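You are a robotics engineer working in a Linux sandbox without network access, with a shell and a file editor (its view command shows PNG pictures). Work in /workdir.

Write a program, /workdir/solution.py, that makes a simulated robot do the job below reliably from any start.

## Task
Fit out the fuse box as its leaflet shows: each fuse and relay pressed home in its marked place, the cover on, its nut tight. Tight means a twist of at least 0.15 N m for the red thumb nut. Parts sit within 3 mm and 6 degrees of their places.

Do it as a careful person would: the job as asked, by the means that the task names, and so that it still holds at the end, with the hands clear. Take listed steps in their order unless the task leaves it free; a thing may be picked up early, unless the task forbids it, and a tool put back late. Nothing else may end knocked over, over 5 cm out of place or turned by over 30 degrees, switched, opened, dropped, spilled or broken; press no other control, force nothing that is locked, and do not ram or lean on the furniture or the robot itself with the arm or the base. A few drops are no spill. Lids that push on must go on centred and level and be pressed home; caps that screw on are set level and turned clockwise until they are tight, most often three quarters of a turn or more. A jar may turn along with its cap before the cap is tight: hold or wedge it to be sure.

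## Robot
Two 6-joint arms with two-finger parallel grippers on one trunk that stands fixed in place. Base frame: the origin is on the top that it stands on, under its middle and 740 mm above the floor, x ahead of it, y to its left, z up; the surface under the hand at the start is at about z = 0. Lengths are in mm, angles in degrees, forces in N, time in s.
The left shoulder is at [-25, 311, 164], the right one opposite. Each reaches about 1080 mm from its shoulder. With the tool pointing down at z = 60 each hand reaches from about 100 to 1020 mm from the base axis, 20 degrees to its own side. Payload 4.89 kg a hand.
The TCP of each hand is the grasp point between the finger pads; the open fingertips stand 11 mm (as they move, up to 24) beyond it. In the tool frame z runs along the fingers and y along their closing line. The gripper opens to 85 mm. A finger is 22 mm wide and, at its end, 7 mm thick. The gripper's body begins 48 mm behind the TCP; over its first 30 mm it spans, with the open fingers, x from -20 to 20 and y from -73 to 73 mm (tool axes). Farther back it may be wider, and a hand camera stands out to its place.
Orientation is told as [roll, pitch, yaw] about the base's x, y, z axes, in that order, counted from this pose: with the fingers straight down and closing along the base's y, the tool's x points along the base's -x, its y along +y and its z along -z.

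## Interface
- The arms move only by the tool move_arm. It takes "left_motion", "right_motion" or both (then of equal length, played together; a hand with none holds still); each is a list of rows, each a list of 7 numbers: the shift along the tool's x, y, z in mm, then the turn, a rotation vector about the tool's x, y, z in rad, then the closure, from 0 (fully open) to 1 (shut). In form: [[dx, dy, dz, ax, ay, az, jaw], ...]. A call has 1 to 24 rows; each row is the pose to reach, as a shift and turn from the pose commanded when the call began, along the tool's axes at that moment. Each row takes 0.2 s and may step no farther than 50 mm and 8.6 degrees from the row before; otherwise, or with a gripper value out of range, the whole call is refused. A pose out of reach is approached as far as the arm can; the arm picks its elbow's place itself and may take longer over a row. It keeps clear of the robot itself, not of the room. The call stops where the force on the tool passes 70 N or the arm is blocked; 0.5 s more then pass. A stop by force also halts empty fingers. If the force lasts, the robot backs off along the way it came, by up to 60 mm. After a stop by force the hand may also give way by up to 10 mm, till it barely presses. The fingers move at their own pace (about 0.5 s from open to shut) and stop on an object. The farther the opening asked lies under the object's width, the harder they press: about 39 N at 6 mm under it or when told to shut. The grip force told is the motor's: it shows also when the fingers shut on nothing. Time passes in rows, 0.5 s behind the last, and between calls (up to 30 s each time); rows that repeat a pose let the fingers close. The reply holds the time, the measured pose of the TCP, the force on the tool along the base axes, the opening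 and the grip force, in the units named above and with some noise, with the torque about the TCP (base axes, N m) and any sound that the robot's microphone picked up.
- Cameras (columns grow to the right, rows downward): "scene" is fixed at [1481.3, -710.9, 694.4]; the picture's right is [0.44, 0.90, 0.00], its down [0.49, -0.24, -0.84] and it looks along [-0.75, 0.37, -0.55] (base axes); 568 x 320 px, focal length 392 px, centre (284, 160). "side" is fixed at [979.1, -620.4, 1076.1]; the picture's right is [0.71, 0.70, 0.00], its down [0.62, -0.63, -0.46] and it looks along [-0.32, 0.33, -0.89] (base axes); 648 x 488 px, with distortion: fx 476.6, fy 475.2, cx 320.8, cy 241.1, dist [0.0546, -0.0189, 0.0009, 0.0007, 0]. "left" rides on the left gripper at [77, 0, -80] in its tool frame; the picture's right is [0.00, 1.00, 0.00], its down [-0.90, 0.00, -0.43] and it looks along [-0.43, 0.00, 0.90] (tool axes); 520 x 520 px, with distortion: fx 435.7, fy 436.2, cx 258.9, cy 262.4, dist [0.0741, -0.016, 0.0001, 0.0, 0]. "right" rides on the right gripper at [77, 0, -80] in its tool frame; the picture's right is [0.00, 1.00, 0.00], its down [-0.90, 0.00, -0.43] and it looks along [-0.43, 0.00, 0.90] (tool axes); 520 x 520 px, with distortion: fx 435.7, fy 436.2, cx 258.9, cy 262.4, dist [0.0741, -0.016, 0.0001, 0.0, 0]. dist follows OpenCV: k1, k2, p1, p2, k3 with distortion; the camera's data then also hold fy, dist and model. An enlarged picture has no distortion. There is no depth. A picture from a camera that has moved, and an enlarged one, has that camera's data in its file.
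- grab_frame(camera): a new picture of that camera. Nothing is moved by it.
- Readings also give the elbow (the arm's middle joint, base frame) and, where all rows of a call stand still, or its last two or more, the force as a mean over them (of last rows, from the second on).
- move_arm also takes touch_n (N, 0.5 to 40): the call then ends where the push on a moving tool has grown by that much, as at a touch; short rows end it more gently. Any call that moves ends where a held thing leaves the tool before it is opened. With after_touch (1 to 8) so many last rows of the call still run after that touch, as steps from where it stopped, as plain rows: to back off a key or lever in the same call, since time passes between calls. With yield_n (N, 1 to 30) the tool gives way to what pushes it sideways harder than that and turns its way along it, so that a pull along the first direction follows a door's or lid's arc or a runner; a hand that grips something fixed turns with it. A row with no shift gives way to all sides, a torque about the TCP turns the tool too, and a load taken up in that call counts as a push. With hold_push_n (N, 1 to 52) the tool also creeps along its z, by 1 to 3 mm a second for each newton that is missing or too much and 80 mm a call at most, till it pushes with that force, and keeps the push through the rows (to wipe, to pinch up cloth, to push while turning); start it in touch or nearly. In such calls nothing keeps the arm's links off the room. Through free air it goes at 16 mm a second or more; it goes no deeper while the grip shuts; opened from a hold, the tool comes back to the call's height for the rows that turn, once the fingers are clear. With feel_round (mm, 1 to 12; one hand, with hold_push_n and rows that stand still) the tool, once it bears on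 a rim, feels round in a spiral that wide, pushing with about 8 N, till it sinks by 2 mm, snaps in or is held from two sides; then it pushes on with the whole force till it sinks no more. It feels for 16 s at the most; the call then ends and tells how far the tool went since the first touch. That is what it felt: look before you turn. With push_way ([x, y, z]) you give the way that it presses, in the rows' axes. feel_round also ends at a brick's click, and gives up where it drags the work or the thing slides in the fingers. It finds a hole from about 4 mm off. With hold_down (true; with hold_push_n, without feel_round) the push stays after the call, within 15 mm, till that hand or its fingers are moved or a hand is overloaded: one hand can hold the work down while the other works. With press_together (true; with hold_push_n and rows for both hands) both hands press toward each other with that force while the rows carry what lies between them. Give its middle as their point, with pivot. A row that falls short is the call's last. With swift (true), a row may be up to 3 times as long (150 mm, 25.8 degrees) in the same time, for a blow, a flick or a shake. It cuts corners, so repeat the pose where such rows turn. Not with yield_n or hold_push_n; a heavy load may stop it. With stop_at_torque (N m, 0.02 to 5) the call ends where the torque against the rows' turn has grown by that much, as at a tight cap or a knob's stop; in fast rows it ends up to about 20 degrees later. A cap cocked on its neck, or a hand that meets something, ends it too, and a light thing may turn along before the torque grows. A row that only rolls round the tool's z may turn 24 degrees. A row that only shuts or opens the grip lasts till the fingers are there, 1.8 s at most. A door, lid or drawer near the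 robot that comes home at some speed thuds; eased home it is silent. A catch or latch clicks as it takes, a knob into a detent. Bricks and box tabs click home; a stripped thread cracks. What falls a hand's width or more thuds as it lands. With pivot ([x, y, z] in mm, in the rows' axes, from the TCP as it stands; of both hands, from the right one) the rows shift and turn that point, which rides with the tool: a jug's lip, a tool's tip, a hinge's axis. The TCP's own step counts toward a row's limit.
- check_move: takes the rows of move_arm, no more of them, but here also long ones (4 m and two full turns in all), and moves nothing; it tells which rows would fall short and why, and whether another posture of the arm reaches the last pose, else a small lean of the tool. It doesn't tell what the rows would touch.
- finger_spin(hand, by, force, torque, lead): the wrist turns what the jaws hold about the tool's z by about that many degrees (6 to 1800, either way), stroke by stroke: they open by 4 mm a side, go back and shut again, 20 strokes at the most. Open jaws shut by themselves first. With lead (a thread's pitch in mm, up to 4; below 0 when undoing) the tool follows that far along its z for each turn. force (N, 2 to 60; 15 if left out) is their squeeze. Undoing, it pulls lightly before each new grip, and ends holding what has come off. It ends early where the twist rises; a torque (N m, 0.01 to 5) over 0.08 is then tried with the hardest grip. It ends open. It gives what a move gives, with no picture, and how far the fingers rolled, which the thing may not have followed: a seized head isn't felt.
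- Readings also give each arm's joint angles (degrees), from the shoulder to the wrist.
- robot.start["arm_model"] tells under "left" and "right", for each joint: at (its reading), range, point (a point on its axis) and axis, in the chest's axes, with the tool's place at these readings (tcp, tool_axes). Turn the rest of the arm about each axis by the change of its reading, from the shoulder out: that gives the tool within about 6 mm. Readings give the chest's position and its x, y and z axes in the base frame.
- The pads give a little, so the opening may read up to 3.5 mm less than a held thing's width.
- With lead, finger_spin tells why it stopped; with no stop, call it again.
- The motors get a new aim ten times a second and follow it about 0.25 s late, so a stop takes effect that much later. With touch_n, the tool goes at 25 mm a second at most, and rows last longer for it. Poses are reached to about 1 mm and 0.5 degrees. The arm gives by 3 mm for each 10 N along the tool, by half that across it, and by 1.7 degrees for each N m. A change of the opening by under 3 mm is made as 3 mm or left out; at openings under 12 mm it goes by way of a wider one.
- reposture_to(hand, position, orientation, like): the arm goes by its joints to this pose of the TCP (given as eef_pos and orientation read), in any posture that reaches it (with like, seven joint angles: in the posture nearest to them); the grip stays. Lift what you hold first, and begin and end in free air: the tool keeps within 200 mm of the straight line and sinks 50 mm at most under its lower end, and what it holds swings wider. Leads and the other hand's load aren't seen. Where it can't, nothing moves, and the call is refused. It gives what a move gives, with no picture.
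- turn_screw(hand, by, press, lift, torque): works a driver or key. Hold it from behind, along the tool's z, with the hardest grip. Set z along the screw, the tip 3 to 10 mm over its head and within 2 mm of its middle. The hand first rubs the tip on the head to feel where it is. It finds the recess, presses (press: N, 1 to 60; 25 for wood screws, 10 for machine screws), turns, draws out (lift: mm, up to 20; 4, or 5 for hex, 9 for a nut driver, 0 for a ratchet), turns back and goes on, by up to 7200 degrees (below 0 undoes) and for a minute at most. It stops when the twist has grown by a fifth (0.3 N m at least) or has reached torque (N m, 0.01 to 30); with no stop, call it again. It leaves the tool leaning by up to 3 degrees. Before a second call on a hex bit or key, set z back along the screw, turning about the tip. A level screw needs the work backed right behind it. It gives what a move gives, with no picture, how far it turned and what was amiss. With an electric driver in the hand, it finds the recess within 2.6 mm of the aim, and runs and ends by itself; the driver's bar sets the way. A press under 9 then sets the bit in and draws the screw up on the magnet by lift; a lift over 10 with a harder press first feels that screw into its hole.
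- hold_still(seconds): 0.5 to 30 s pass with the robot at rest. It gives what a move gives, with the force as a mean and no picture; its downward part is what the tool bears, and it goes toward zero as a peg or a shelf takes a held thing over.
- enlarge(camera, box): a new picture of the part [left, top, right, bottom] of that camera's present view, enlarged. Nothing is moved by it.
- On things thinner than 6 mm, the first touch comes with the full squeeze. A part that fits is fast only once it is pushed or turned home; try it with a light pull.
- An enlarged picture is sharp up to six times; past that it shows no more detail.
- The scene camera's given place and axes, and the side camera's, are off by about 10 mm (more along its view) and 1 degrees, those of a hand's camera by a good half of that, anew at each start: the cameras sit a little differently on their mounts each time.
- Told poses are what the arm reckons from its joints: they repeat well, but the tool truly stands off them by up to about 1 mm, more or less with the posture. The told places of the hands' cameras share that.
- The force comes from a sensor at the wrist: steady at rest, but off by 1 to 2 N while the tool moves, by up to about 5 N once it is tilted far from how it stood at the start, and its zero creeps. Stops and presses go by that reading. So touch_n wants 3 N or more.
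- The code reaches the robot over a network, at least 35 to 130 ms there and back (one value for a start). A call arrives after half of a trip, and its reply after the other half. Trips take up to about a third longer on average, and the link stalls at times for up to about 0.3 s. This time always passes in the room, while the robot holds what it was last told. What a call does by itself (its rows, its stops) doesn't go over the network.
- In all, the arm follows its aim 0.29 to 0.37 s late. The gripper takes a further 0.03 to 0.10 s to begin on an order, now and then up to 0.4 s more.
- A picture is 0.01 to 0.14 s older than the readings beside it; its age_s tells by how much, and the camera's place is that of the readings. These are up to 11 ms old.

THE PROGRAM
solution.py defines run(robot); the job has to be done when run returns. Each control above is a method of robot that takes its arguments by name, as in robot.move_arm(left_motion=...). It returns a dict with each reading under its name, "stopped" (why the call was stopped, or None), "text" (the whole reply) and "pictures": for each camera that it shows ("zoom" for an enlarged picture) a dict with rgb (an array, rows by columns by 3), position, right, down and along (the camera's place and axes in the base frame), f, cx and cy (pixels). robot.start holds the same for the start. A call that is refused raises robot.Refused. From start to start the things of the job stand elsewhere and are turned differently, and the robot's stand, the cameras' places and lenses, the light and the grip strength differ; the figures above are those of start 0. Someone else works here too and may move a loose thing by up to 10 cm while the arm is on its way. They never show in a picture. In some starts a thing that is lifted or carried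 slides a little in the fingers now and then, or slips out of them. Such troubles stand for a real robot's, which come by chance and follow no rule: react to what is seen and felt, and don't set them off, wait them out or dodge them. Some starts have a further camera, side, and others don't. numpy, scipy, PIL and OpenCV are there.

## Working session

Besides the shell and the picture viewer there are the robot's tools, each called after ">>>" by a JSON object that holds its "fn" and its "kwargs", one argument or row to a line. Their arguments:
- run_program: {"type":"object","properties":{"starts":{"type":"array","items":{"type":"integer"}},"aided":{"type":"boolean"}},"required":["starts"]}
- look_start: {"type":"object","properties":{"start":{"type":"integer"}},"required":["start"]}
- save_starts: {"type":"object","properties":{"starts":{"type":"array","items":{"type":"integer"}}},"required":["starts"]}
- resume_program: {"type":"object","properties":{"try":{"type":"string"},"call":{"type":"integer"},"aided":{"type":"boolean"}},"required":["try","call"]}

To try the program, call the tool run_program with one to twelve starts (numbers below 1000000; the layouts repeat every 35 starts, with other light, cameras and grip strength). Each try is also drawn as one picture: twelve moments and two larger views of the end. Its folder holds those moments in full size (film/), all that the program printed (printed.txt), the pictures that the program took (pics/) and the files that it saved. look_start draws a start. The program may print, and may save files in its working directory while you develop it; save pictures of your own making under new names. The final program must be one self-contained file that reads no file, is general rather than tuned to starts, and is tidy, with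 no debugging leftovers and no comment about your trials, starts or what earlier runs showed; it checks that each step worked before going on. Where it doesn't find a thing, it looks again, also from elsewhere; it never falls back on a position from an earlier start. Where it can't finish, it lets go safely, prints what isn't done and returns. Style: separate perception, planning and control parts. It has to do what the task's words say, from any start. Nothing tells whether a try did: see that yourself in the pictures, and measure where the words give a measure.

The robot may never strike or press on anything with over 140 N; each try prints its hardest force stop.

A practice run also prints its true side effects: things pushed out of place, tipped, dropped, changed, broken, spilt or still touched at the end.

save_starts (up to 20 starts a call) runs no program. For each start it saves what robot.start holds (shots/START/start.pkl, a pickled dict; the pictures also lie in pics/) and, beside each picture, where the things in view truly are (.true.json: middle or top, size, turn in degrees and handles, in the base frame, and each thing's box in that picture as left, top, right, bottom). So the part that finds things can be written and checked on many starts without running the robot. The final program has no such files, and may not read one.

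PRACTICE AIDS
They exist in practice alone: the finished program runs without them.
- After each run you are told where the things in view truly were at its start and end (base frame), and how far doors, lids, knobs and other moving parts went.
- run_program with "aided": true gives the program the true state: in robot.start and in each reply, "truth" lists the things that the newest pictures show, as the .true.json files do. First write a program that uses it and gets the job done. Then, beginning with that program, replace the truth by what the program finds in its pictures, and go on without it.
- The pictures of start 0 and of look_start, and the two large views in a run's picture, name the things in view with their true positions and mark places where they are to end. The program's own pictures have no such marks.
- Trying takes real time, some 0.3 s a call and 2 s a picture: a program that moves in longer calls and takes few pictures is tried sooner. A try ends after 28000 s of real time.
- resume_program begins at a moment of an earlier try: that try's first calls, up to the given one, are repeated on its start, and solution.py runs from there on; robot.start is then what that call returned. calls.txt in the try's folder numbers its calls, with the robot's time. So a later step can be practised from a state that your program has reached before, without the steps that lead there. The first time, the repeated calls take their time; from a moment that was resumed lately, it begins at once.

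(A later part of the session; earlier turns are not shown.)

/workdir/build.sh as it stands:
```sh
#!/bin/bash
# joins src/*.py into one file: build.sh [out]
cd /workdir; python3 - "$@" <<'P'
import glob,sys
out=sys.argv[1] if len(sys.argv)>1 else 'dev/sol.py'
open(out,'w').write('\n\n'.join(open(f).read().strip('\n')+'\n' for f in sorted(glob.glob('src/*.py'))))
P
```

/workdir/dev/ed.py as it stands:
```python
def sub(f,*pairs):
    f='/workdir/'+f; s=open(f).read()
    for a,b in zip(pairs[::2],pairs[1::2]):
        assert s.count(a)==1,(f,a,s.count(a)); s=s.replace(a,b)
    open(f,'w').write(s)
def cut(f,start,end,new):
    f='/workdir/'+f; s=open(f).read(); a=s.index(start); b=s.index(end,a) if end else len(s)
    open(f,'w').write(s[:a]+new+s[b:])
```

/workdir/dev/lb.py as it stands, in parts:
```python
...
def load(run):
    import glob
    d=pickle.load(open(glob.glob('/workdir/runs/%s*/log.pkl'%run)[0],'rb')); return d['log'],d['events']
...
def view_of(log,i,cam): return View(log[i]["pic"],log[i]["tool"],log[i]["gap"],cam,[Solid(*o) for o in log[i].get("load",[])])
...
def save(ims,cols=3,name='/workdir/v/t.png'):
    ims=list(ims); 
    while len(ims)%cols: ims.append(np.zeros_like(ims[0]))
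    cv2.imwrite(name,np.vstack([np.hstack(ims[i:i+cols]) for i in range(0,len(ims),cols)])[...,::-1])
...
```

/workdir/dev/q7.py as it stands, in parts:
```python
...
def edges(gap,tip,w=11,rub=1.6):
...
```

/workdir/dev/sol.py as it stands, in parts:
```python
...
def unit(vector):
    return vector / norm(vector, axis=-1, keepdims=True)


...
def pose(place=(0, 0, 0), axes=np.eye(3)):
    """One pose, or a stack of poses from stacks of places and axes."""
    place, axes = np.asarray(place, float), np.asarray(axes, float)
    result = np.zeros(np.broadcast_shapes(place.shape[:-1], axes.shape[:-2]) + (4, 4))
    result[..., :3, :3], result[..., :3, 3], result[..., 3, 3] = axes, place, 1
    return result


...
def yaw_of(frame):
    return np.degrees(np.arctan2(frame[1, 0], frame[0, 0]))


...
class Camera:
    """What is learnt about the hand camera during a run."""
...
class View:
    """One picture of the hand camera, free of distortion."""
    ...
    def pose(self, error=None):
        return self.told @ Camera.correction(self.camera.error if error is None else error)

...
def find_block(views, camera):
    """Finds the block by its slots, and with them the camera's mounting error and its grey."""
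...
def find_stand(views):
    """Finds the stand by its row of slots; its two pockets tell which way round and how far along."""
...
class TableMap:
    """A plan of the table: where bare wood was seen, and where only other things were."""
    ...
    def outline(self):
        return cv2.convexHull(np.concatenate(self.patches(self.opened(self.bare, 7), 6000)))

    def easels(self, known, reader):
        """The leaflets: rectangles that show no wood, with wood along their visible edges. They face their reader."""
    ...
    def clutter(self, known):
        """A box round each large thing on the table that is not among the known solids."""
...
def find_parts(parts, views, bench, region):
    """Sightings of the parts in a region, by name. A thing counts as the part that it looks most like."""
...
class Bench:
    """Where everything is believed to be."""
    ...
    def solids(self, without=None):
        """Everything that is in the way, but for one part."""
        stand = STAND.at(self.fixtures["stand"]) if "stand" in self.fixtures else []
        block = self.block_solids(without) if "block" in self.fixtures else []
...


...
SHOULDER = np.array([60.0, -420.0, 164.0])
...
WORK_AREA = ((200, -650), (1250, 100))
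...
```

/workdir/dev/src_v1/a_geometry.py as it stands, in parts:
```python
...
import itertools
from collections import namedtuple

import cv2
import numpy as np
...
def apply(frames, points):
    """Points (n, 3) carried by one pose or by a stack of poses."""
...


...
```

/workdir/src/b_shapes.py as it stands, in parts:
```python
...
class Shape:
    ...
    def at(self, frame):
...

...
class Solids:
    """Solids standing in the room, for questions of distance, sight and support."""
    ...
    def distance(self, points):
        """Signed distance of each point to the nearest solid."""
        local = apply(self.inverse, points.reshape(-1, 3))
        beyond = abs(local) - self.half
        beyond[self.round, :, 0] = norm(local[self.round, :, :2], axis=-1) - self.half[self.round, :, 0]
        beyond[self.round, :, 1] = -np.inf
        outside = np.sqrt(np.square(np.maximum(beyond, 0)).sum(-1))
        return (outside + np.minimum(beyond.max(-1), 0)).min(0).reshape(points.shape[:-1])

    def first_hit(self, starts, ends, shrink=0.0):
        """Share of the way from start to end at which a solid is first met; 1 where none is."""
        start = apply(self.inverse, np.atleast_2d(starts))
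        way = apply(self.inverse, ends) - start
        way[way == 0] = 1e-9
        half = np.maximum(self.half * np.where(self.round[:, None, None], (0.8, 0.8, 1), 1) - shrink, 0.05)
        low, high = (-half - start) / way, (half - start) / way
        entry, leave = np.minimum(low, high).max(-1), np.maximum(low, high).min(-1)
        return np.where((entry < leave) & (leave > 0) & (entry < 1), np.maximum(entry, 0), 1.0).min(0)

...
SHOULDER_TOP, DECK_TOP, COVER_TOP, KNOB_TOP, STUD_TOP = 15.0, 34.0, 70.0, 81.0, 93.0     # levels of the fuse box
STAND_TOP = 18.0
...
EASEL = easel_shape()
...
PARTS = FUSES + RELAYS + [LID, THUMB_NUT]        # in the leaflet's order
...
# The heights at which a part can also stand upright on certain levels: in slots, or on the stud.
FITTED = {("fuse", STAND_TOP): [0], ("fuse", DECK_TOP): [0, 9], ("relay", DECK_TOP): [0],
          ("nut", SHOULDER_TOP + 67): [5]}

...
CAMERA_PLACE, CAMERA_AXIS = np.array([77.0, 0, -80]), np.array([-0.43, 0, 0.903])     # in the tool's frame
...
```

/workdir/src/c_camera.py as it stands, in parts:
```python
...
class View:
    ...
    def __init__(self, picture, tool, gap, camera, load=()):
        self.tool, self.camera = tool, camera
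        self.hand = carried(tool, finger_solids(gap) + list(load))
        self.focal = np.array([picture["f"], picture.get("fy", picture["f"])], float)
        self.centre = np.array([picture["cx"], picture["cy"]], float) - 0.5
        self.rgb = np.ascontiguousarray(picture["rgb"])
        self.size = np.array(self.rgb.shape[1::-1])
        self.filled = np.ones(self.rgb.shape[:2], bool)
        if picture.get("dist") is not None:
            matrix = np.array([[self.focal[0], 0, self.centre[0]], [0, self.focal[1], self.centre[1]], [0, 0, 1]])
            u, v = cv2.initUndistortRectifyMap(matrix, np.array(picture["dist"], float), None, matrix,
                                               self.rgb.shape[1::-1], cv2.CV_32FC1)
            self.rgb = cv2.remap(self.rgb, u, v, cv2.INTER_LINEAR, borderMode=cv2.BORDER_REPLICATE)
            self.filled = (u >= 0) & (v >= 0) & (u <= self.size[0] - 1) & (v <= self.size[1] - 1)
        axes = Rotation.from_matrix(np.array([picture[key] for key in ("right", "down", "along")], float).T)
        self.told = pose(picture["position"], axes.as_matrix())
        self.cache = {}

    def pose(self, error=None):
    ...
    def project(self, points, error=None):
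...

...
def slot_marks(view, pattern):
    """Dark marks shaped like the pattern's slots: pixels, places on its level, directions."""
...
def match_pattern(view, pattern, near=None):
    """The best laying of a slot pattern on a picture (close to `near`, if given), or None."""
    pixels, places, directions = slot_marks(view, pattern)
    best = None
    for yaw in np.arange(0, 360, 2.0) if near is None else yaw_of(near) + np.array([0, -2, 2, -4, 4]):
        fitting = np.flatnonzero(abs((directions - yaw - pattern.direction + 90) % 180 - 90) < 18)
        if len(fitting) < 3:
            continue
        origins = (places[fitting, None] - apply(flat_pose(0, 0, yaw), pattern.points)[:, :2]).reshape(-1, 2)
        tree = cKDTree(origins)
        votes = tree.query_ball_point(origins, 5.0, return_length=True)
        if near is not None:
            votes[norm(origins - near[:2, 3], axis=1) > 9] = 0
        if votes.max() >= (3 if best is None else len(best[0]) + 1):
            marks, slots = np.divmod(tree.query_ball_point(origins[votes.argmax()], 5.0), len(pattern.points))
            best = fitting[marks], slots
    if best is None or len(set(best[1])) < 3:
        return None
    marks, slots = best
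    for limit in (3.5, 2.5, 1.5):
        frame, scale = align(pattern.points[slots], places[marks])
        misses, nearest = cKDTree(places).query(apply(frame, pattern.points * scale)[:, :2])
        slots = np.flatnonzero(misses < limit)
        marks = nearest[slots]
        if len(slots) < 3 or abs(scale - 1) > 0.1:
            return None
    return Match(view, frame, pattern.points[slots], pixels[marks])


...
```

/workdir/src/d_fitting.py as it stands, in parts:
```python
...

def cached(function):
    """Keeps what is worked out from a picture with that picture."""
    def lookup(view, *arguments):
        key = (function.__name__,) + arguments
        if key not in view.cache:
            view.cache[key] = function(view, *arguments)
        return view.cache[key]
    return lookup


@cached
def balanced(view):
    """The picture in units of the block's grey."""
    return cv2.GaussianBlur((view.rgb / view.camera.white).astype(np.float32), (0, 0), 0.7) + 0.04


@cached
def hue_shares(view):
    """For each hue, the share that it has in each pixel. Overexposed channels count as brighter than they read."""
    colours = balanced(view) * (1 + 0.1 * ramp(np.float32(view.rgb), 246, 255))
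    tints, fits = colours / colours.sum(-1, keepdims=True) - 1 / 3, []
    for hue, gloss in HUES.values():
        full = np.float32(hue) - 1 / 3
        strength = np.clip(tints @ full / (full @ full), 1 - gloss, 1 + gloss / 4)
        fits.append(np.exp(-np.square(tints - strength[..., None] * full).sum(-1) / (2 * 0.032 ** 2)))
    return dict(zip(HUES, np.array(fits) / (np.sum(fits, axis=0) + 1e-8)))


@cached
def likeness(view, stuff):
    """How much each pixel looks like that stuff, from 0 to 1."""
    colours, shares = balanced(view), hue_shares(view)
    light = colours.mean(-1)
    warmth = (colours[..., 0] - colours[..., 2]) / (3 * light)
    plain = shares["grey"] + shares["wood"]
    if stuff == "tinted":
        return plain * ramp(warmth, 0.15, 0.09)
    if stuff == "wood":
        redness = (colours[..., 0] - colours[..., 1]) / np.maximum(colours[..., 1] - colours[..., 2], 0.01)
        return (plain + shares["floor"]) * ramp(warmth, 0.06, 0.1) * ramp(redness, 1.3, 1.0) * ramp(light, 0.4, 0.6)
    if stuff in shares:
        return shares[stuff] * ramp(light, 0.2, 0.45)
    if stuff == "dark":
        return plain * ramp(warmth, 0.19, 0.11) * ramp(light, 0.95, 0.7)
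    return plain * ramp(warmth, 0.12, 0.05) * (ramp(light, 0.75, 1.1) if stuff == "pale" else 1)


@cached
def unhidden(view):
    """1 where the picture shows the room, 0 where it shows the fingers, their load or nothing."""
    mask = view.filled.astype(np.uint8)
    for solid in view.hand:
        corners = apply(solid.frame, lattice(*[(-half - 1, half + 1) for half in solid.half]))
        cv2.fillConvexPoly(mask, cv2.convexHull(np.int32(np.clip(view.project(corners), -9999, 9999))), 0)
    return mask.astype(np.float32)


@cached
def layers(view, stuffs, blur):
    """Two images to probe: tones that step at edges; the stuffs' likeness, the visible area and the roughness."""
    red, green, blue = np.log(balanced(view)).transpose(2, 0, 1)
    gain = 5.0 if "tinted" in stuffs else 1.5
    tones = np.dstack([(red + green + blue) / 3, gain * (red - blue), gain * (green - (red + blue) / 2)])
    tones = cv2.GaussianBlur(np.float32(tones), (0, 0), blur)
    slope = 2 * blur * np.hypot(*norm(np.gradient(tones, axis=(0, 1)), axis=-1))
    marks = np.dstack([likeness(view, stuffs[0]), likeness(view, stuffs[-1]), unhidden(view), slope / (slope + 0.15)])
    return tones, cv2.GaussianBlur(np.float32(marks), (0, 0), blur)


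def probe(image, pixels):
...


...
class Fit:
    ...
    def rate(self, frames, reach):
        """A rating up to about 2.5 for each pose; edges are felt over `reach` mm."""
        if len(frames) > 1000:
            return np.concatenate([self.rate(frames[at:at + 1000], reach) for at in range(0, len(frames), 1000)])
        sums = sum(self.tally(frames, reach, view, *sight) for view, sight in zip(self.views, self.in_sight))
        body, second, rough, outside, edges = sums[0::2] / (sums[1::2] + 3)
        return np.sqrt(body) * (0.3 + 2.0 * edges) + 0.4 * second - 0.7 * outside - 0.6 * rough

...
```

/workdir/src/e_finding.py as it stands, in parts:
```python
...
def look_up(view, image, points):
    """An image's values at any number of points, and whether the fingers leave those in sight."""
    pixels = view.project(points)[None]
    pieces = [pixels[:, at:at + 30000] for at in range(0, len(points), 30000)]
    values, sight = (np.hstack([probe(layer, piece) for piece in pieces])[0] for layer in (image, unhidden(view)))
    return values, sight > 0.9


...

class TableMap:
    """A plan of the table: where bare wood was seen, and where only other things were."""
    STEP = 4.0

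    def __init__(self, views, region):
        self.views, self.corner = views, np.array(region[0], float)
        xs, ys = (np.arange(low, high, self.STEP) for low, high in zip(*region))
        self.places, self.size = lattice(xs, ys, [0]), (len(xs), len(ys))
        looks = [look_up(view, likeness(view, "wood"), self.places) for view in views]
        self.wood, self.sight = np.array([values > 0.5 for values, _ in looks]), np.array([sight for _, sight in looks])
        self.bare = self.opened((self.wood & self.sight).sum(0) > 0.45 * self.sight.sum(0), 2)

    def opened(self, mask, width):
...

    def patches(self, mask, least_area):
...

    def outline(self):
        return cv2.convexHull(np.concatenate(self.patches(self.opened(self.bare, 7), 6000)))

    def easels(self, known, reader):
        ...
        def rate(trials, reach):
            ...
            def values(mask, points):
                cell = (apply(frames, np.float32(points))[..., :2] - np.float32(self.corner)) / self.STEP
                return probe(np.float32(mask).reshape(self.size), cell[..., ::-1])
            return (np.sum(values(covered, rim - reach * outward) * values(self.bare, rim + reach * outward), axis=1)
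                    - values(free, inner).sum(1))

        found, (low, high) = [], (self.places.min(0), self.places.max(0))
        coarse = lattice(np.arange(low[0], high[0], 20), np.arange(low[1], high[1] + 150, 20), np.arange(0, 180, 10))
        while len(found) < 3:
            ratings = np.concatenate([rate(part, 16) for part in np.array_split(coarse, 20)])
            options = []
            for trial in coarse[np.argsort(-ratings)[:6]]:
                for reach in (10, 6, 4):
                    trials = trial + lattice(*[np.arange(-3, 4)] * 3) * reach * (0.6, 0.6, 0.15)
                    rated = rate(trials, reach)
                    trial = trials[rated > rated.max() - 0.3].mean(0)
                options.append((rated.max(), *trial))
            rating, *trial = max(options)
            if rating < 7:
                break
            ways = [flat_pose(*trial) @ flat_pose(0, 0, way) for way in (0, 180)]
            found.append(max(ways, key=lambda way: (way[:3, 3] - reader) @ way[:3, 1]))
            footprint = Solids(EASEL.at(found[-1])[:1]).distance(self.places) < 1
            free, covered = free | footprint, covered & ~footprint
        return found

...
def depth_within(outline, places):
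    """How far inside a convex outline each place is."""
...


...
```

```bash
cd /workdir && grep -v picture runs/020_start1/trace.txt | cut -c1-170 | awk '/== yellow/,/== green/; /== black relay/,/== grey/'
```

```text
== yellow fuse
 grasp e2 ('lean 30', array([22.2,  0. ,  6.2]), 29.0) 0.1s
  refit e3 1.29 moved 1.2/0.6 err [-1.3  0.7  0.5] yaw -0.6 tilt 88.5/88
 goal e4 (2, array([-25. , -85. ,  22.4])) 0.1s
  slots due 1 seen None
  check e5 True stand [ 647.  -315.5] -0.05 ([648.0, -315.0], 0.0)
    #34 move_a {'touch_n': 4.0} [621.7, -405.6, 45.3] [0.2, -29.9, -90.3] F [0.4, -0.1, 0.1] gap 28.8 the force
  touch at +0.0 [-0.2  0.5]
 grasp e6 ('lean 23', array([21.9,  0. , 20.3]), 29.0) 0.3s
  refit e7 1.30 moved 1.6/0.2 err [-1.3  0.6  0.5] yaw -0.3 tilt 88.5/88
 goal e8 (1, array([ 26.5, -20. ,  18. ])) 0.1s
      SLID #47 [-4.9 -0.4 26.4] -> [-62.4 165.6  54. ] at [673.7, -357.3, 86.6] t 85.8
    #47 move_a {} [673.7, -357.3, 86.6] [-0.5, 65.9, -90.3] F [-0.6, 2.3, 0.2] gap 0.0 the held thing left the tool; the comman
  !! SETBACK it slipped out of the fingers
      TRUTH #48 large yellow fuse [839.0, -333.0, 7.0] -37.0 -> [844.0, -338.0, 4.0] -97.0 88 tcp [673.6, -391.2, 142.9] t 88.1
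  find e9 0s missing ['yellow fuse', 'black relay']
  follow_up e10 2
  found yellow fuse 1.43 [ 845.3 -333.9    4.7] err [ 0.6 -1.8  0.5] yaw 0.2 tilt 88.5/88
  find e11 1s missing ['black relay']
 grasp e12 ('lean 15', array([21.5,  0. , 19. ]), 29.0) 0.1s
  refit e13 1.24 moved 3.3/0.1 err [-1.2  0.9  0.5] yaw 0.3 tilt 88.5/88
 goal e14 (2, array([-25. ,  10. ,  22.4])) 0.1s
  slots due 2 seen None
  check e15 True stand [ 647.  -315.5] -0.05 ([648.0, -315.0], 0.0)
    #75 move_a {'touch_n': 4.0} [621.6, -323.8, 44.6] [0.0, 15.0, -89.8] F [-0.2, 1.0, 0.8] gap 29.2 the force
  touch at +0.3 [-0.4  0.2]
 grasp e16 ('lean 23', array([21.9,  0. , 20.3]), 29.0) 0.3s
  refit e17 1.30 moved 2.8/0.2 err [-1.6 -0.2  0.5] yaw -0.9 tilt 88.5/88
 goal e18 (1, array([ 26.5, -20. ,  18. ])) 0.1s
  slots due 3 seen (3, 2.5)
  check e19 True stand [ 647.  -315.5] -0.05 ([648.0, -315.0], 0.0)
    #93 move_a {'touch_n': 4.0} [673.6, -357.3, 38.5] [0.2, 66.0, -90.0] F [0.2, 1.7, 1.1] gap 28.8 the force
  touch at +0.2 [0.2 0.1]
 grasp e20 ('lean 0', array([ 0. ,  0. , 29.9]), 9.2) 0.6s
  refit e21 0.87 moved 1.4/0.4 err [ 0.8 -0.1  0. ] yaw 0.5 tilt 0.0/0
 goal e22 (0, array([-67.5, -24. ,  34. ])) 0.1s
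  slots due 8 seen (10, 1.2)
  check e23 True block [ 855.4 -220.2] 1.28 ([857.0, -221.0], 1.0)
    #113 move_a {'touch_n': 4.0} [788.9, -245.7, 73.7] [-0.1, 0.0, 91.1] F [0.6, 0.5, 0.5] gap 9.2 the force
  touch at +9.6 [ 0.4 -0.1]
    #114 move_a {'hold_push_n': 26, 'feel_round': 4} [789.6, -245.1, 63.6] [-0.3, 0.3, 91.2] F [-0.4, 0.4, 3.0] gap 9.2 it sank and bears again, or is held from [0.6, 0.2
  plugged True [ 1.1  0.5 -0.5]
  => True 6s [790.0, -246.0, 39.0]
== green fuse
== black relay
  follow_up e74 9
  found black relay 0.51 [ 619.8 -269.    32. ] err [-0.2  6.5  6. ] yaw -89.4 tilt 90.0/0
  find e75 1s missing []
 grasp e76 ('lean 30', array([17.8,  0. , 18.4]), 27.8) 0.7s
  refit e77 0.65 moved 4.7/1.9 err [-1.3  2.   6. ] yaw 88.8 tilt 90.0/0
 goal e78 (1, array([-25.,   0.,  29.])) 0.2s
  slots due 0 seen None
  check e79 True stand [ 647.  -315.5] -0.05 ([648.0, -315.0], 0.0)
  !! SETBACK there is nothing under it
  locate e80 0s 2 stand [ 647.1 -314.9] -0.27 ([648.0, -315.0], 0.0)
 goal e81 (1, array([-25.,   0.,  29.])) 0.2s
      SLID #379 [ 3.3 -0.5 26. ] -> [-108.3  -69.8  -41.6] at [641.0, -307.2, 95.1] t 761.5
    #379 move_a {} [641.0, -307.2, 95.1] [-5.3, 57.8, -4.3] F [2.3, 3.5, -1.9] gap 0.0 the held thing left the tool; the comman thud
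  !! SETBACK it slipped out of the fingers
      TRUTH #380 black relay [734.0, -380.0, 29.0] 51.0 -> [725.0, -386.0, 20.0] 33.0 111 tcp [663.7, -351.0, 137.8] t 764.1
  find e82 0s missing ['black relay']
  follow_up e83 2
  found black relay 1.30 [ 730.2 -383.9   18.4] err [ 0.9 -0.7  0.3] yaw -179.6 tilt 110.4/111
  find e84 1s missing []
 grasp e85 ('lean 45', array([17.5, -0. , 15.7]), 27.8) 0.3s
  refit e86 1.36 moved 2.5/0.7 err [-0.4 -2.8  0.3] yaw 179.7 tilt 110.4/111
 goal e87 (1, array([-25.,   0.,  29.])) 0.1s
  slots due 0 seen None
  check e88 True stand [ 647.1 -314.9] -0.27 ([648.0, -315.0], 0.0)
    #405 move_a {'touch_n': 4.0} [640.1, -314.2, 42.5] [-0.1, 65.4, -0.5] F [2.1, 3.8, -1.0] gap 28.1 the force
  touch at -2.4 [0.1 0.6]
 grasp e89 ('lean 0', array([ 0. ,  0. , 31.8]), 27.8) 0.5s
  refit e90 0.86 moved 2.1/0.2 err [ 0.  -2.5 -0.5] yaw -0.5 tilt 0.0/0
 goal e91 (0, array([-40.,  22.,  34.])) 0.2s
      SLID #416 [ 2.3  0.1 24.6] -> [-36.2 -62.4  93.4] at [729.7, -250.5, 130.1] t 835.9
    #416 move_a {} [729.7, -250.5, 130.1] [-0.3, 0.0, -89.7] F [-0.1, -0.1, -0.5] gap 0.0 the held thing left the tool; the comman
  !! SETBACK it slipped out of the fingers
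  found black relay 0.64 [ 667.4 -289.6   39.1] err [-5.1 -2.7  2.4] yaw 27.6 tilt 92.8/0
  find e92 1s missing []
 grasp e93 ('lean 45', array([16.2, -0. , 19.3]), 27.8) 0.3s
  refit e94 0.45 moved 3.0/1.9 err [-4.5  0.4  2.4] yaw 25.7 tilt 92.8/0
  !! SETBACK it isn't where it was
  found black relay 0.69 [ 667.7 -287.3   42.9] err [ 1.1 -0.9  0.5] yaw 88.9 tilt 7.4/0
  find e95 1s missing []
 grasp e96 ('lean 6', array([-0. , -1.3, 30.8]), 27.8) 0.5s
  refit e97 0.82 moved 0.2/1.0 err [ 0.9 -1.   0.5] yaw 87.9 tilt 7.4/0
 goal e98 (0, array([-40.,  22.,  34.])) 0.2s
  slots due 6 seen (8, 0.3)
  check e99 True block [ 855.2 -220.4] 1.36 ([857.0, -221.0], 1.0)
    #439 move_a {'touch_n': 4.0} [814.5, -198.2, 77.3] [-0.1, 4.2, 91.3] F [-0.4, 0.4, 0.8] gap 28.1 the force
  touch at +11.9 [-0.1  0.3]
    #440 move_a {'hold_push_n': 26, 'feel_round': 4} [812.4, -199.7, 76.8] [-0.3, 3.9, 92.2] F [1.0, 2.2, 8.0] gap 28.1  [-2.2, -1.6, -0.3]
  !! SETBACK its blades didn't find their slots
  locate e100 5s 2 block [ 855.2 -221.1] 1.32 ([857.0, -221.0], 1.0)
 goal e101 (0, array([-40.,  22.,  34.])) 0.1s
      SLID #447 [-0.9  0.  23.9] -> [-0.4  0.5 27.2] at [815.6, -199.4, 117.2] t 915.3
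  slots due 4 seen (4, 2.1)
  check e102 True block [ 855.2 -221.1] 1.32 ([857.0, -221.0], 1.0)
    #456 move_a {'touch_n': 4.0} [815.7, -199.8, 80.3] [-0.1, 4.2, 1.8] F [0.3, 0.3, 0.6] gap 28.1 the force
  touch at +14.9 [0.1 0.2]
    #457 move_a {'hold_push_n': 26, 'feel_round': 4} [818.7, -199.0, 69.3] [0.1, 3.6, 1.2] F [-0.8, 0.5, 1.2] gap 28.1 it sank and bears again, or is held from [2.7, 0.8,
  plugged True [3.1 1.  3.9]
  => True 22s [817.0, -199.0, 42.0]
== grey relay
```

```bash
cd /workdir && grep -v picture runs/020_start1/trace.txt | cut -c1-170 | grep -B4 -A3 "slipped" | sed -n 9,18p; grep -c SLID runs/020_start[01]/trace.txt; grep SLID runs/020_start[01]/trace.txt | cut -c1-150; ls runs/020_start2 runs/020_start2/pics | head -40; dmesg 2>/dev/null | tail -3; free -m
```

```text
--
  refit e61 0.97 moved 2.2/0.2 err [ 1.7 -0.3  0. ] yaw 0.1 tilt 0.0/0
 goal e62 (0, array([ 67.5, -24. ,  34. ])) 0.1s
      SLID #293 [ 1.2 -0.3 25. ] -> [ 60.4  40.5 103.3] at [845.4, -273.5, 113.0] t 597.0
    #293 move_a {} [845.4, -273.5, 113.0] [0.5, -0.1, 62.7] F [0.1, -0.2, -0.1] gap 0.0 the held thing left the tool; the comman
  !! SETBACK it slipped out of the fingers
  found black relay 0.92 [ 852.5 -256.6   48. ] err [232.3  18.9  22. ] yaw -88.4 tilt 90.0/0
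  find e63 2s missing ['white fuse']
  follow_up e64 2
--
runs/020_start0/trace.txt:2
runs/020_start1/trace.txt:6
runs/020_start0/trace.txt:      SLID #125 [-7.8 -0.9 27.2] -> [-6.2  1.3 28.3] at [674.7, -358.4, 40.0] t 247.0
runs/020_start0/trace.txt:      SLID #155 [-6.7  0.2 26.1] -> [-3.8  0.4 26.2] at [674.8, -357.4, 85.1] t 312.4
runs/020_start1/trace.txt:      SLID #47 [-4.9 -0.4 26.4] -> [-62.4 165.6  54. ] at [673.7, -357.3, 86.6] t 85.8
runs/020_start1/trace.txt:      SLID #230 [-0.2  0.2 24.9] -> [ 0.3 -0.3 28.2] at [869.5, -244.7, 76.2] t 461.5
runs/020_start1/trace.txt:      SLID #293 [ 1.2 -0.3 25. ] -> [ 60.4  40.5 103.3] at [845.4, -273.5, 113.0] t 597.0
runs/020_start1/trace.txt:      SLID #379 [ 3.3 -0.5 26. ] -> [-108.3  -69.8  -41.6] at [641.0, -307.2, 95.1] t 761.5
runs/020_start1/trace.txt:      SLID #416 [ 2.3  0.1 24.6] -> [-36.2 -62.4  93.4] at [729.7, -250.5, 130.1] t 835.9
runs/020_start1/trace.txt:      SLID #447 [-0.9  0.  23.9] -> [-0.4  0.5 27.2] at [815.6, -199.4, 117.2] t 915.3
runs/020_start2:
calls.txt
film
film.png
pics
printed.txt
solution.py
trace.txt

runs/020_start2/pics:
000_left.json
000_left.png
000_right.json
000_right.png
000_scene.json
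000_scene.png
000_side.json
000_side.png
005_right.json
005_right.png
007_right.json
007_right.png
009_right.json
009_right.png
012_right.json
012_right.png
014_right.json
014_right.png
016_right.json
016_right.png
019_right.json
019_right.png
021_right.json
021_right.png
023_right.json
023_right.png
               total        used        free      shared  buff/cache   available
Mem:            3984         320        3670          13         214        3664
Swap:              0           0           0
```

```bash
cd /workdir && cat >> dev/lb.py <<'E'
def views_from_pics(run,cam,gap=85.3):
    import glob,json
    from PIL import Image
    V=[]
    for f in sorted(glob.glob('/workdir/runs/%s/pics/*_right.png'%run)):
        if '/000_' in f: continue
        p=json.load(open(f[:-4]+'.json')); p['rgb']=np.array(Image.open(f).convert('RGB'))
        C=pose(p['position'],np.array([p['right'],p['down'],p['along']]).T)
        M=pose(CAMERA_PLACE,np.array([Y,np.cross(Y,unit(CAMERA_AXIS)),unit(CAMERA_AXIS)]).T*[1,-1,1])
        if np.linalg.det(M[:3,:3])<0: M[:3,1]*=-1
        V.append(View(p,C@inv(M),gap,cam))
    return V
E
cat > dev/r1.py <<'E'
exec(open('/workdir/dev/lb.py').read())
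import resource
def mem(tag): print(tag,resource.getrusage(resource.RUSAGE_SELF).ru_maxrss//1024,'MB','%.0fs'%time.process_time(),flush=True)
cam=Camera(); V=views_from_pics('020_start2',cam); print(len(V),V[0].tool)
b=find_block(V,cam); mem('block'); s=find_stand(V); mem('stand'); print(b,s)
B=Bench(); B.fixtures=dict(block=b,stand=s); T=TableMap(V,WORK_AREA); B.outline=T.outline(); mem('map')
B.scenery=[o for f in T.easels(B.solids()[1:],SHOULDER) for o in EASEL.at(f)]; mem('easels')
r=find_parts(PARTS,V,B,WORK_AREA); mem('parts'); print({k:round(v.rating,2) for k,v in r.items()})
B.places={k:v.frame for k,v in r.items()}; print(T.clutter(B.solids()[1:])); mem('clutter')
E
timeout 200 python3 dev/r1.py 2>&1 | tail -30
```

```text
9 [[  -0.91    0.     -0.42  559.81]
 [   0.      1.      0.   -400.84]
 [   0.42   -0.     -0.91  329.81]
 [   0.      0.      0.      1.  ]]
block 335 MB 2s
stand 335 MB 2s
[[   1.      0.07    0.    854.77]
 [  -0.07    1.      0.   -228.  ]
 [   0.      0.      1.      0.  ]
 [   0.      0.      0.      1.  ]] [[   1.      0.      0.    646.5 ]
 [  -0.      1.      0.   -316.46]
 [   0.      0.      1.      0.  ]
 [   0.      0.      0.      1.  ]]
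map 335 MB 2s
easels 380 MB 3s
parts 1801 MB 18s
{'blue fuse': 1.54, 'red fuse': 1.51, 'green fuse': 1.41, 'white fuse': 1.39, 'thumb nut': 1.38, 'orange fuse': 1.34, 'cover': 1.31, 'yellow fuse': 1.19, 'black relay': 1.18, 'grey relay': 1.1}
[Solid(frame=array([[   0.,   -1.,    0.,  328.],
       [   1.,    0.,    0., -320.],
       [   0.,    0.,    1.,   30.],
       [   0.,    0.,    0.,    1.]]), half=array([106.,  32.,  30.]), stuff=None, round=False), Solid(frame=array([[  0.,  -1.,   0., 526.],
       [  1.,   0.,   0., -44.],
       [  0.,   0.,   1.,  30.],
       [  0.,   0.,   0.,   1.]]), half=array([130.,  90.,  30.]), stuff=None, round=False)]
clutter 1817 MB 18s
```

```bash
cd /workdir && python3 - <<'P'
exec(open('dev/ed.py').read())
sub('src/a_geometry.py','from collections import namedtuple\n','from collections import namedtuple\nfrom functools import lru_cache\n')
open('src/a_geometry.py','a').write('''

def piecewise(function, items, size):
    """Applies a function to a long array a piece at a time, to spare memory."""
    return np.concatenate([function(items[at:at + size]) for at in range(0, max(len(items), 1), size)])
''')
cut('src/d_fitting.py','def cached(','@cached','')
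sub('src/d_fitting.py','@cached\ndef balanced','@lru_cache(12)\ndef balanced','@cached\ndef hue_shares','@lru_cache(9)\ndef hue_shares','@cached\ndef likeness','@lru_cache(30)\ndef likeness',
'@cached\ndef unhidden','@lru_cache(30)\ndef unhidden','@cached\ndef layers','@lru_cache(14)\ndef layers',
'return np.concatenate([self.rate(frames[at:at + 1000], reach) for at in range(0, len(frames), 1000)])','return piecewise(lambda piece: self.rate(piece, reach), frames, 400)','if len(frames) > 1000:','if len(frames) > 400:')
sub('src/c_camera.py','        self.cache = {}\n','','''    pixels, places, directions = slot_marks(view, pattern)
    best = None''','''    if len(pattern.points) < 3:
        return None
    pixels, places, directions = slot_marks(view, pattern)
    best = None''')
sub('src/b_shapes.py','''        local = apply(self.inverse, points.reshape(-1, 3))
''','''        if len(points) > 4000:
            return piecewise(self.distance, points, 4000)
        local = apply(self.inverse, points)
''','.min(0).reshape(points.shape[:-1])','.min(0)',
'''        start = apply(self.inverse, np.atleast_2d(starts))
''','''        if len(ends) > 4000:
            pairs = np.stack(np.broadcast_arrays(starts, ends), axis=1)
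            return piecewise(lambda piece: self.first_hit(piece[:, 0], piece[:, 1], shrink), pairs, 4000)
        start = apply(self.inverse, np.atleast_2d(starts))
''','("relay", DECK_TOP): [0],\n          ("nut"','("relay", STAND_TOP): [0], ("relay", DECK_TOP): [0],\n          ("nut"')
cut('src/e_finding.py','    pixels = view.project(points)[None]','    return values, sight > 0.9','''    values, sight = (piecewise(lambda pixels: probe(layer, pixels[None])[0], view.project(points), 30000)
                     for layer in (image, unhidden(view)))
''')
sub('src/e_finding.py','np.concatenate([rate(part, 16) for part in np.array_split(coarse, 20)])','piecewise(lambda trials: rate(trials, 16), coarse, 2000)')
P
grep -n "\.distance(" src/*.py | cut -c1-170
cat >> dev/r1.py <<'E'
paper=np.any([np.prod(look_up(v,likeness(v,'neutral'),T.places),axis=0)>.5 for v in V],0)
im=np.zeros((*T.size,3),np.uint8); im[...,0]=T.bare.reshape(T.size)*200; im[...,2]=paper.reshape(T.size)*255; im[...,1]=(T.sight.sum(0)>0).reshape(T.size)*70
im=cv2.resize(im[::-1,::-1],None,fx=2,fy=2,interpolation=cv2.INTER_NEAREST)[:520]; m=np.zeros((520,520,3),np.uint8); m[:im.shape[0],:im.shape[1]]=im
save([m]+[v.rgb for v in V[4:9]],3)
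E
timeout 200 python3 dev/r1.py 2>&1 | grep MB
```

```text
src/b_shapes.py:64:                    samples = samples[others.distance(samples[:, 0] + 0.3 * samples[:, 1:].sum(1)) > 0]
src/e_finding.py:81:    return BLOCK_SLOTS._replace(points=BLOCK_SLOTS.points[covering.distance(BLOCK_SLOTS.points) > 1])
src/e_finding.py:132:    return -min(solids.distance(points).min(), points[:, 2].min())
src/e_finding.py:160:        free = self.bare | (Solids(known).distance(self.places) < 0)
src/e_finding.py:193:            footprint = Solids(EASEL.at(found[-1])[:1]).distance(self.places) < 1
block 339 MB 2s
stand 339 MB 2s
map 339 MB 2s
easels 339 MB 3s
parts 423 MB 19s
clutter 428 MB 19s
```

View /workdir/v/t.png

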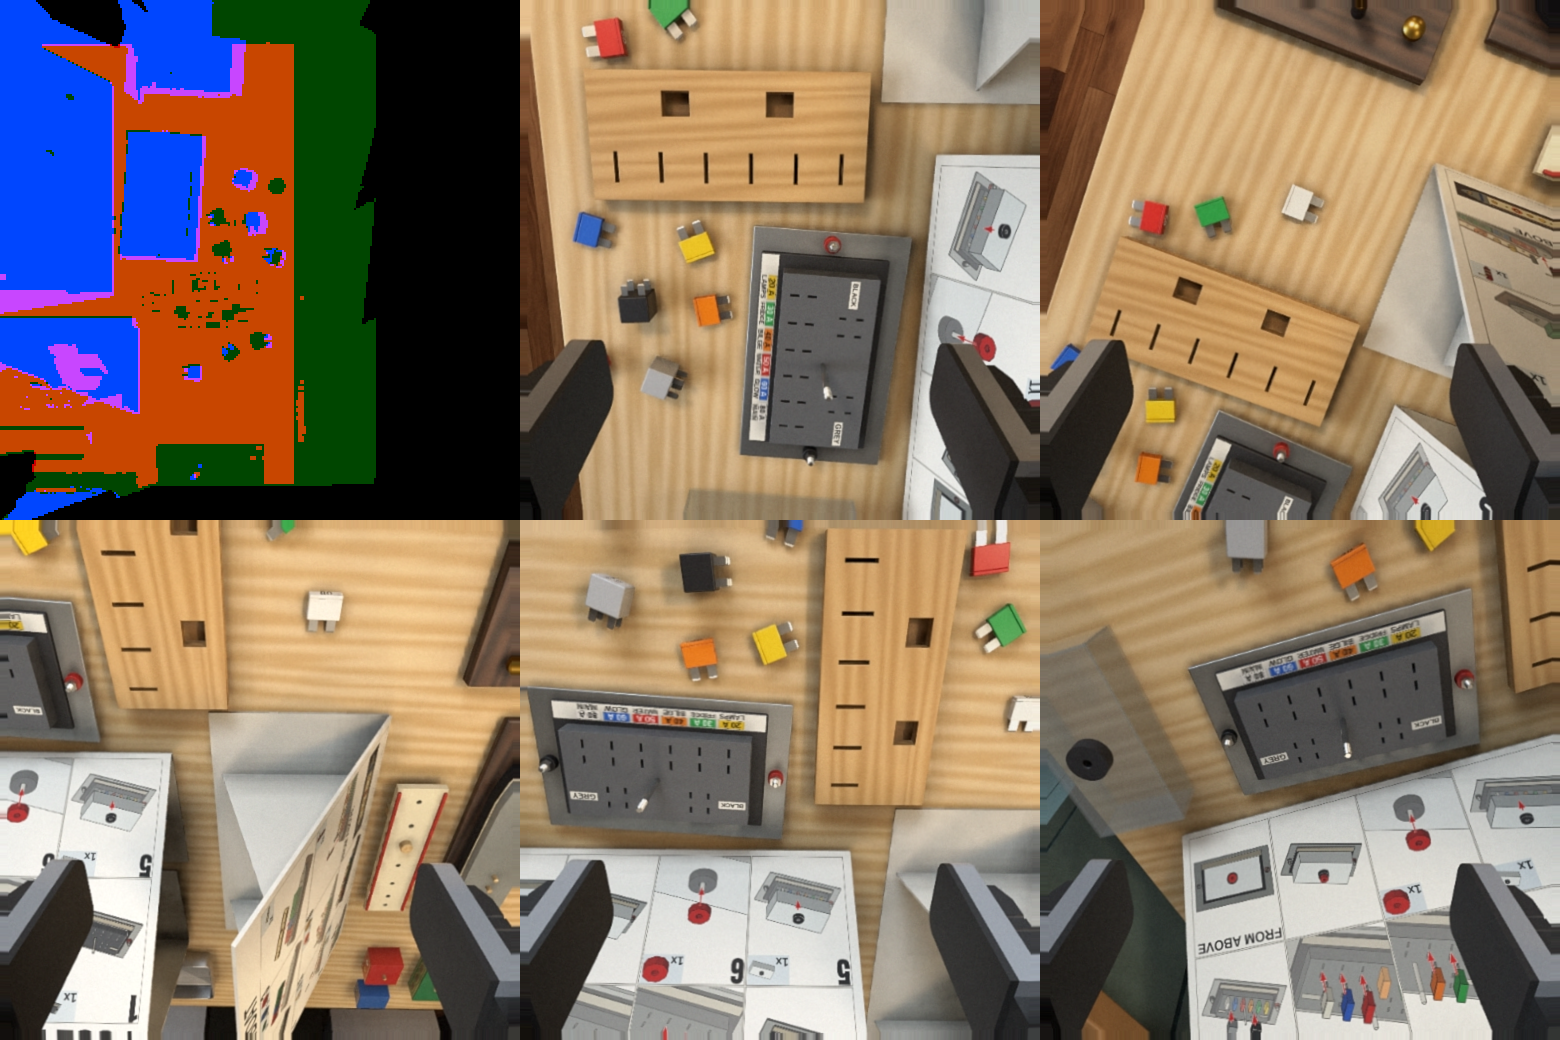

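```bash
cd /workdir && python3 - <<'P'
exec(open('dev/ed.py').read())
sub('src/e_finding.py','''        self.bare = self.opened((self.wood & self.sight).sum(0) > 0.45 * self.sight.sum(0), 2)
''','''        self.votes = (self.wood & self.sight).sum(0)
        self.bare = self.opened(self.votes > 0.45 * self.sight.sum(0), 2)
        paper = [np.prod(look_up(view, likeness(view, "neutral"), self.places), axis=0) > 0.5 for view in views]
        self.paper = np.any(paper, axis=0)
''','''        free = self.bare | (Solids(known).distance(self.places) < 0)
        paper = [np.prod(look_up(view, likeness(view, "neutral"), self.places), axis=0) > 0.5 for view in self.views]
        covered = np.any(paper, axis=0) & ~free & (depth_within(self.outline(), self.places) > 0)
''','''        taken = Solids(known).distance(self.places) < 0
        covered = self.paper & ~self.bare & ~taken & (depth_within(self.outline(), self.places) > 0)
        free = taken | (self.bare & ~self.paper & (self.votes > 1))
''','            if rating < 7:','            DBG.append((round(rating,1),np.round(trial)))\n            if rating < 7:','class TableMap:','DBG=[]\nclass TableMap:')
P
cat >> dev/lb.py <<'E'
def surveys(pattern='0'):
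    import glob
    for d in sorted(glob.glob('/workdir/runs/%s*'%pattern)):
        name=d.split('/')[-1]; cam=Camera()
        if name.startswith('008'):
            if not os.path.exists(d+'/log.pkl'): continue
            L=pickle.load(open(d+'/log.pkl','rb')); V=[View(l['pic'],pose(l['p'],l['R']),l['gap'],cam) for l in L['log'][:8]]
            T={x['name']:x for x in (L['truth'] if isinstance(L['truth'],list) else L['truth'].values())}
        elif name=='020_start2': V=views_from_pics(name,cam)[:9]; T={}
        elif name>='020' and os.path.exists(d+'/log.pkl'):
            log,E=load(name); V=[view_of(log,i,cam) for i in range(9)]; T=E[0]['truth']
        else: continue
        yield name,V,cam,T
E
cat > dev/r2.py <<'E'
exec(open('/workdir/dev/lb.py').read())
for name,V,cam,T in surveys(sys.argv[1] if len(sys.argv)>1 else '0'):
    b=find_block(V,cam); s=find_stand(V)
    B=Bench(); B.fixtures=dict(block=b,stand=s); M=TableMap(V,WORK_AREA); B.outline=M.outline(); DBG.clear()
    F=M.easels(B.solids()[1:],SHOULDER)
    print(name,[(float(r),*t.astype(int).tolist()) for r,t in DBG],[round(yaw_of(f)) for f in F],[(v['centre'][:2],v['yaw']) for k,v in T.items() if 'leaflet' in k and 'dies' not in k])
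E
python3 dev/r2.py
```

```text
008_start35 [(18.299999237060547, 520, 36, 90), (16.700000762939453, 917, -34, 1), (4.900000095367432, 1222, -159, 78)] [-90, 1] [([519.0, 30.0], -90.0), ([911.0, -38.0], 1.0)]
008_start36 [(26.0, 870, -23, 0), (18.399999618530273, 518, 34, 91), (9.300000190734863, 998, -534, 103)] [0, -89, -77] [([519.0, 30.0], -90.0), ([870.0, -31.0], 0.0)]
008_start37 [(26.299999237060547, 869, -24, 1), (23.100000381469727, 519, 38, 90), (10.399999618530273, 1175, -151, 87)] [1, -90, -93] [([519.0, 30.0], -90.0), ([870.0, -31.0], 0.0)]
008_start38 [(24.299999237060547, 875, -28, 0), (22.200000762939453, 524, 34, 90), (13.300000190734863, 1184, -132, 87)] [0, -90, -93] [([519.0, 30.0], -90.0), ([870.0, -31.0], 0.0)]
008_start39 [(25.799999237060547, 874, -29, 1), (23.5, 518, 34, 92), (10.300000190734863, 1186, -160, 88)] [1, -89, -92] [([519.0, 30.0], -90.0), ([869.0, -38.0], 1.0)]
008_start40 [(25.899999618530273, 869, -24, -1), (21.399999618530273, 520, 38, 90), (8.100000381469727, 1231, -370, 114)] [-1, -90, -66] [([519.0, 30.0], -90.0), ([867.0, -32.0], -1.0)]
008_start41 [(24.399999618530273, 895, -28, 0), (20.799999237060547, 520, 34, 91), (12.100000381469727, 1187, -426, 95)] [0, -89, -85] [([519.0, 30.0], -90.0), ([889.0, -33.0], 0.0)]
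008_start42 [(23.200000762939453, 816, -76, 1), (22.700000762939453, 468, -16, 90), (13.199999809265137, 1232, -317, -2)] [1, -90, -2] [([469.0, -20.0], -90.0), ([820.0, -82.0], 1.0)]
008_start43 [(24.799999237060547, 521, -12, 90), (23.899999618530273, 868, -73, 0), (4.0, 262, -476, 91)] [-90, 0] [([519.0, -20.0], -90.0), ([870.0, -81.0], 0.0)]
008_start44 [(27.700000762939453, 924, -34, 2), (24.799999237060547, 520, 34, 92), (6.699999809265137, 1240, -354, 110)] [2, -89] [([519.0, 30.0], -90.0), ([919.0, -40.0], 2.0)]
008_start46 [(22.700000762939453, 871, -25, 0), (16.899999618530273, 519, 35, 90), (6.199999809265137, 1227, -296, 119)] [0, -90] [([519.0, 30.0], -90.0), ([870.0, -31.0], 0.0)]
020_start0 [(27.799999237060547, 522, 34, 91), (21.799999237060547, 917, -34, 1), (5.400000095367432, 1180, -154, 78)] [-89, 1] [([519.0, 30.0], -90.0), ([911.0, -38.0], 1.0)]
020_start1 [(31.100000381469727, 876, -25, 0), (27.399999618530273, 519, 34, 91), (10.5, 1010, -532, 103)] [0, -89, -77] [([519.0, 30.0], -90.0), ([870.0, -31.0], 0.0)]
020_start2 [(29.799999237060547, 879, -28, 0), (17.799999237060547, 520, 32, 90), (12.899999618530273, 1179, -156, 85)] [0, -90, -95] []
```

```bash
cd /workdir && python3 - <<'P'
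exec(open('dev/ed.py').read())
sub('src/e_finding.py','''        return cv2.convexHull(np.concatenate(self.patches(self.opened(self.bare, 7), 6000)))''','''        """The rectangle round the bare wood."""
        wood = np.concatenate(self.patches(self.opened(self.bare, 7), 6000))
        return cv2.convexHull(cv2.boxPoints(cv2.minAreaRect(wood)))''',
'''        taken = Solids(known).distance(self.places) < 0
        covered = self.paper & ~self.bare & ~taken & (depth_within(self.outline(), self.places) > 0)
        free = taken | (self.bare & ~self.paper & (self.votes > 1))
''','''        taken, depth = Solids(known).distance(self.places) < 0, depth_within(self.outline(), self.places)
        covered = self.paper & ~self.bare & ~taken & (depth > 0)
        free = taken | (self.bare & ~self.paper & (self.votes > 1)) | (depth < -40)
''')
P
sed -i 's/    print(name,\[(float(r),/    print(name,B.outline[:,0].round().astype(int).tolist(),[(round(float(r)),/; s/,\[(v\[.centre.\]\[:2\].*$/)/' dev/r2.py; python3 dev/r2.py
```

```text
008_start35 [[268, -486], [1164, -491], [1167, 95], [271, 100]] [(20, 922, -34, 1), (19, 520, 36, 90), (3, 879, 177, 11)] [1, -90]
008_start36 [[272, -486], [1164, -486], [1164, -2], [272, -2]] [(7, 406, -80, 0)] []
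008_start37 [[276, -486], [1164, -486], [1164, 6], [276, 6]] [(12, 869, -23, 0), (10, 519, 38, 90), (0, 1200, 230, 160)] [0, -90]
008_start38 [[288, -18], [288, -486], [1168, -486], [1168, -18]] [(8, 524, 32, 90), (0, 950, -208, 1)] [-90]
008_start39 [[272, -14], [272, -486], [1164, -486], [1164, -14]] [(9, 518, 34, 91), (3, 874, -30, 1)] [-89]
008_start40 [[284, -486], [1160, -486], [1160, -22], [284, -22]] [(3, 451, -75, 0)] []
008_start41 [[284, 98], [284, -486], [1164, -486], [1164, 98]] [(24, 895, -28, -1), (21, 520, 34, 91), (2, 867, 166, 2)] [-1, -89]
008_start42 [[271, -67], [278, -548], [1119, -535], [1112, -54]] [(3, 580, -126, 1)] []
008_start43 [[268, -30], [268, -534], [1160, -534], [1160, -30]] [(24, 868, -72, 0), (5, 521, -12, 90)] [0]
008_start44 [[284, -486], [1164, -486], [1164, 98], [284, 98]] [(28, 924, -33, 2), (25, 520, 34, 92), (2, 897, 185, 11)] [2, -89]
008_start46 [[284, 2], [284, -486], [1164, -486], [1164, 2]] [(11, 872, -25, 0), (4, 962, -250, 0)] [0]
020_start0 [[276, 98], [276, -486], [1160, -486], [1160, 98]] [(28, 522, 34, 91), (26, 917, -34, 1), (2, 230, 209, 157)] [-89, 1]
020_start1 [[284, 98], [284, -486], [1164, -486], [1164, 98]] [(31, 876, -25, 0), (29, 519, 32, 91), (2, 380, 237, 43)] [0, -89]
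020_start2 [[284, -486], [1160, -486], [1160, 98], [284, 98]] [(30, 879, -28, 0), (18, 520, 32, 90), (2, 875, 173, 3)] [0, -90]
```

```bash
cd /workdir && python3 - <<'P'
exec(open('dev/ed.py').read())
sub('src/e_finding.py','''"""The rectangle round the bare wood."""''','''"""The table's edges. To the left, where the leaflets hide it, it goes on past the other arm."""''',
'cv2.convexHull(cv2.boxPoints(cv2.minAreaRect(wood)))','cv2.convexHull(cv2.boxPoints(cv2.minAreaRect(np.r_[wood, wood + np.float32((0, 600))])))')
P
python3 dev/r2.py | cut -c1-250
```

```text
008_start35 [[268, 698], [268, -490], [1164, -490], [1164, 698]] [(20, 922, -34, 1), (19, 520, 36, 90), (3, 880, 175, 10)] [1, -90]
008_start36 [[272, -486], [1164, -486], [1164, 598], [272, 598]] [(26, 870, -24, 0), (22, 520, 35, 90), (3, 819, 195, 14)] [0, -90]
008_start37 [[276, -486], [1164, -486], [1164, 606], [276, 606]] [(29, 520, 37, 90), (26, 869, -24, 1), (3, 819, 198, 15)] [-90, 1]
008_start38 [[288, -486], [1168, -486], [1168, 582], [288, 582]] [(28, 524, 34, 90), (26, 877, -28, 0), (3, 824, 188, 13)] [-90, 0]
008_start39 [[272, 586], [272, -486], [1164, -486], [1164, 586]] [(28, 519, 35, 91), (26, 873, -29, 1), (3, 813, 196, 16)] [-89, 1]
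008_start40 [[284, 578], [284, -486], [1160, -486], [1160, 578]] [(27, 520, 38, 90), (26, 869, -24, -1), (2, 800, 221, 20)] [-90, -1]
008_start41 [[284, -486], [1164, -486], [1164, 698], [284, 698]] [(24, 895, -28, -1), (22, 519, 34, 90), (3, 846, 196, 14)] [-1, -90]
008_start42 [[272, -538], [1112, -538], [1112, 546], [272, 546]] [(25, 468, -16, 90), (23, 816, -76, 1), (2, 968, 163, 147)] [-90, 1]
008_start43 [[268, 570], [268, -534], [1160, -534], [1160, 570]] [(30, 519, -13, 91), (26, 869, -72, 0), (3, 812, 155, 16)] [-89, 0]
008_start44 [[284, -486], [1164, -486], [1164, 698], [284, 698]] [(28, 924, -33, 2), (26, 520, 34, 92), (2, 895, 186, 12)] [2, -89]
008_start46 [[284, 602], [284, -486], [1164, -486], [1164, 602]] [(26, 872, -26, 0), (21, 520, 34, 90), (4, 962, -250, 0)] [0, -90]
020_start0 [[276, 698], [276, -486], [1160, -486], [1160, 698]] [(28, 522, 34, 90), (26, 917, -34, 1), (2, 230, 209, 157)] [-90, 1]
020_start1 [[284, 698], [284, -486], [1164, -486], [1164, 698]] [(31, 876, -25, 0), (29, 519, 33, 91), (2, 222, 256, 145)] [0, -89]
020_start2 [[284, 698], [284, -486], [1160, -486], [1160, 698]] [(30, 879, -28, 0), (18, 520, 36, 90), (2, 878, 169, 2)] [0, -90]
```

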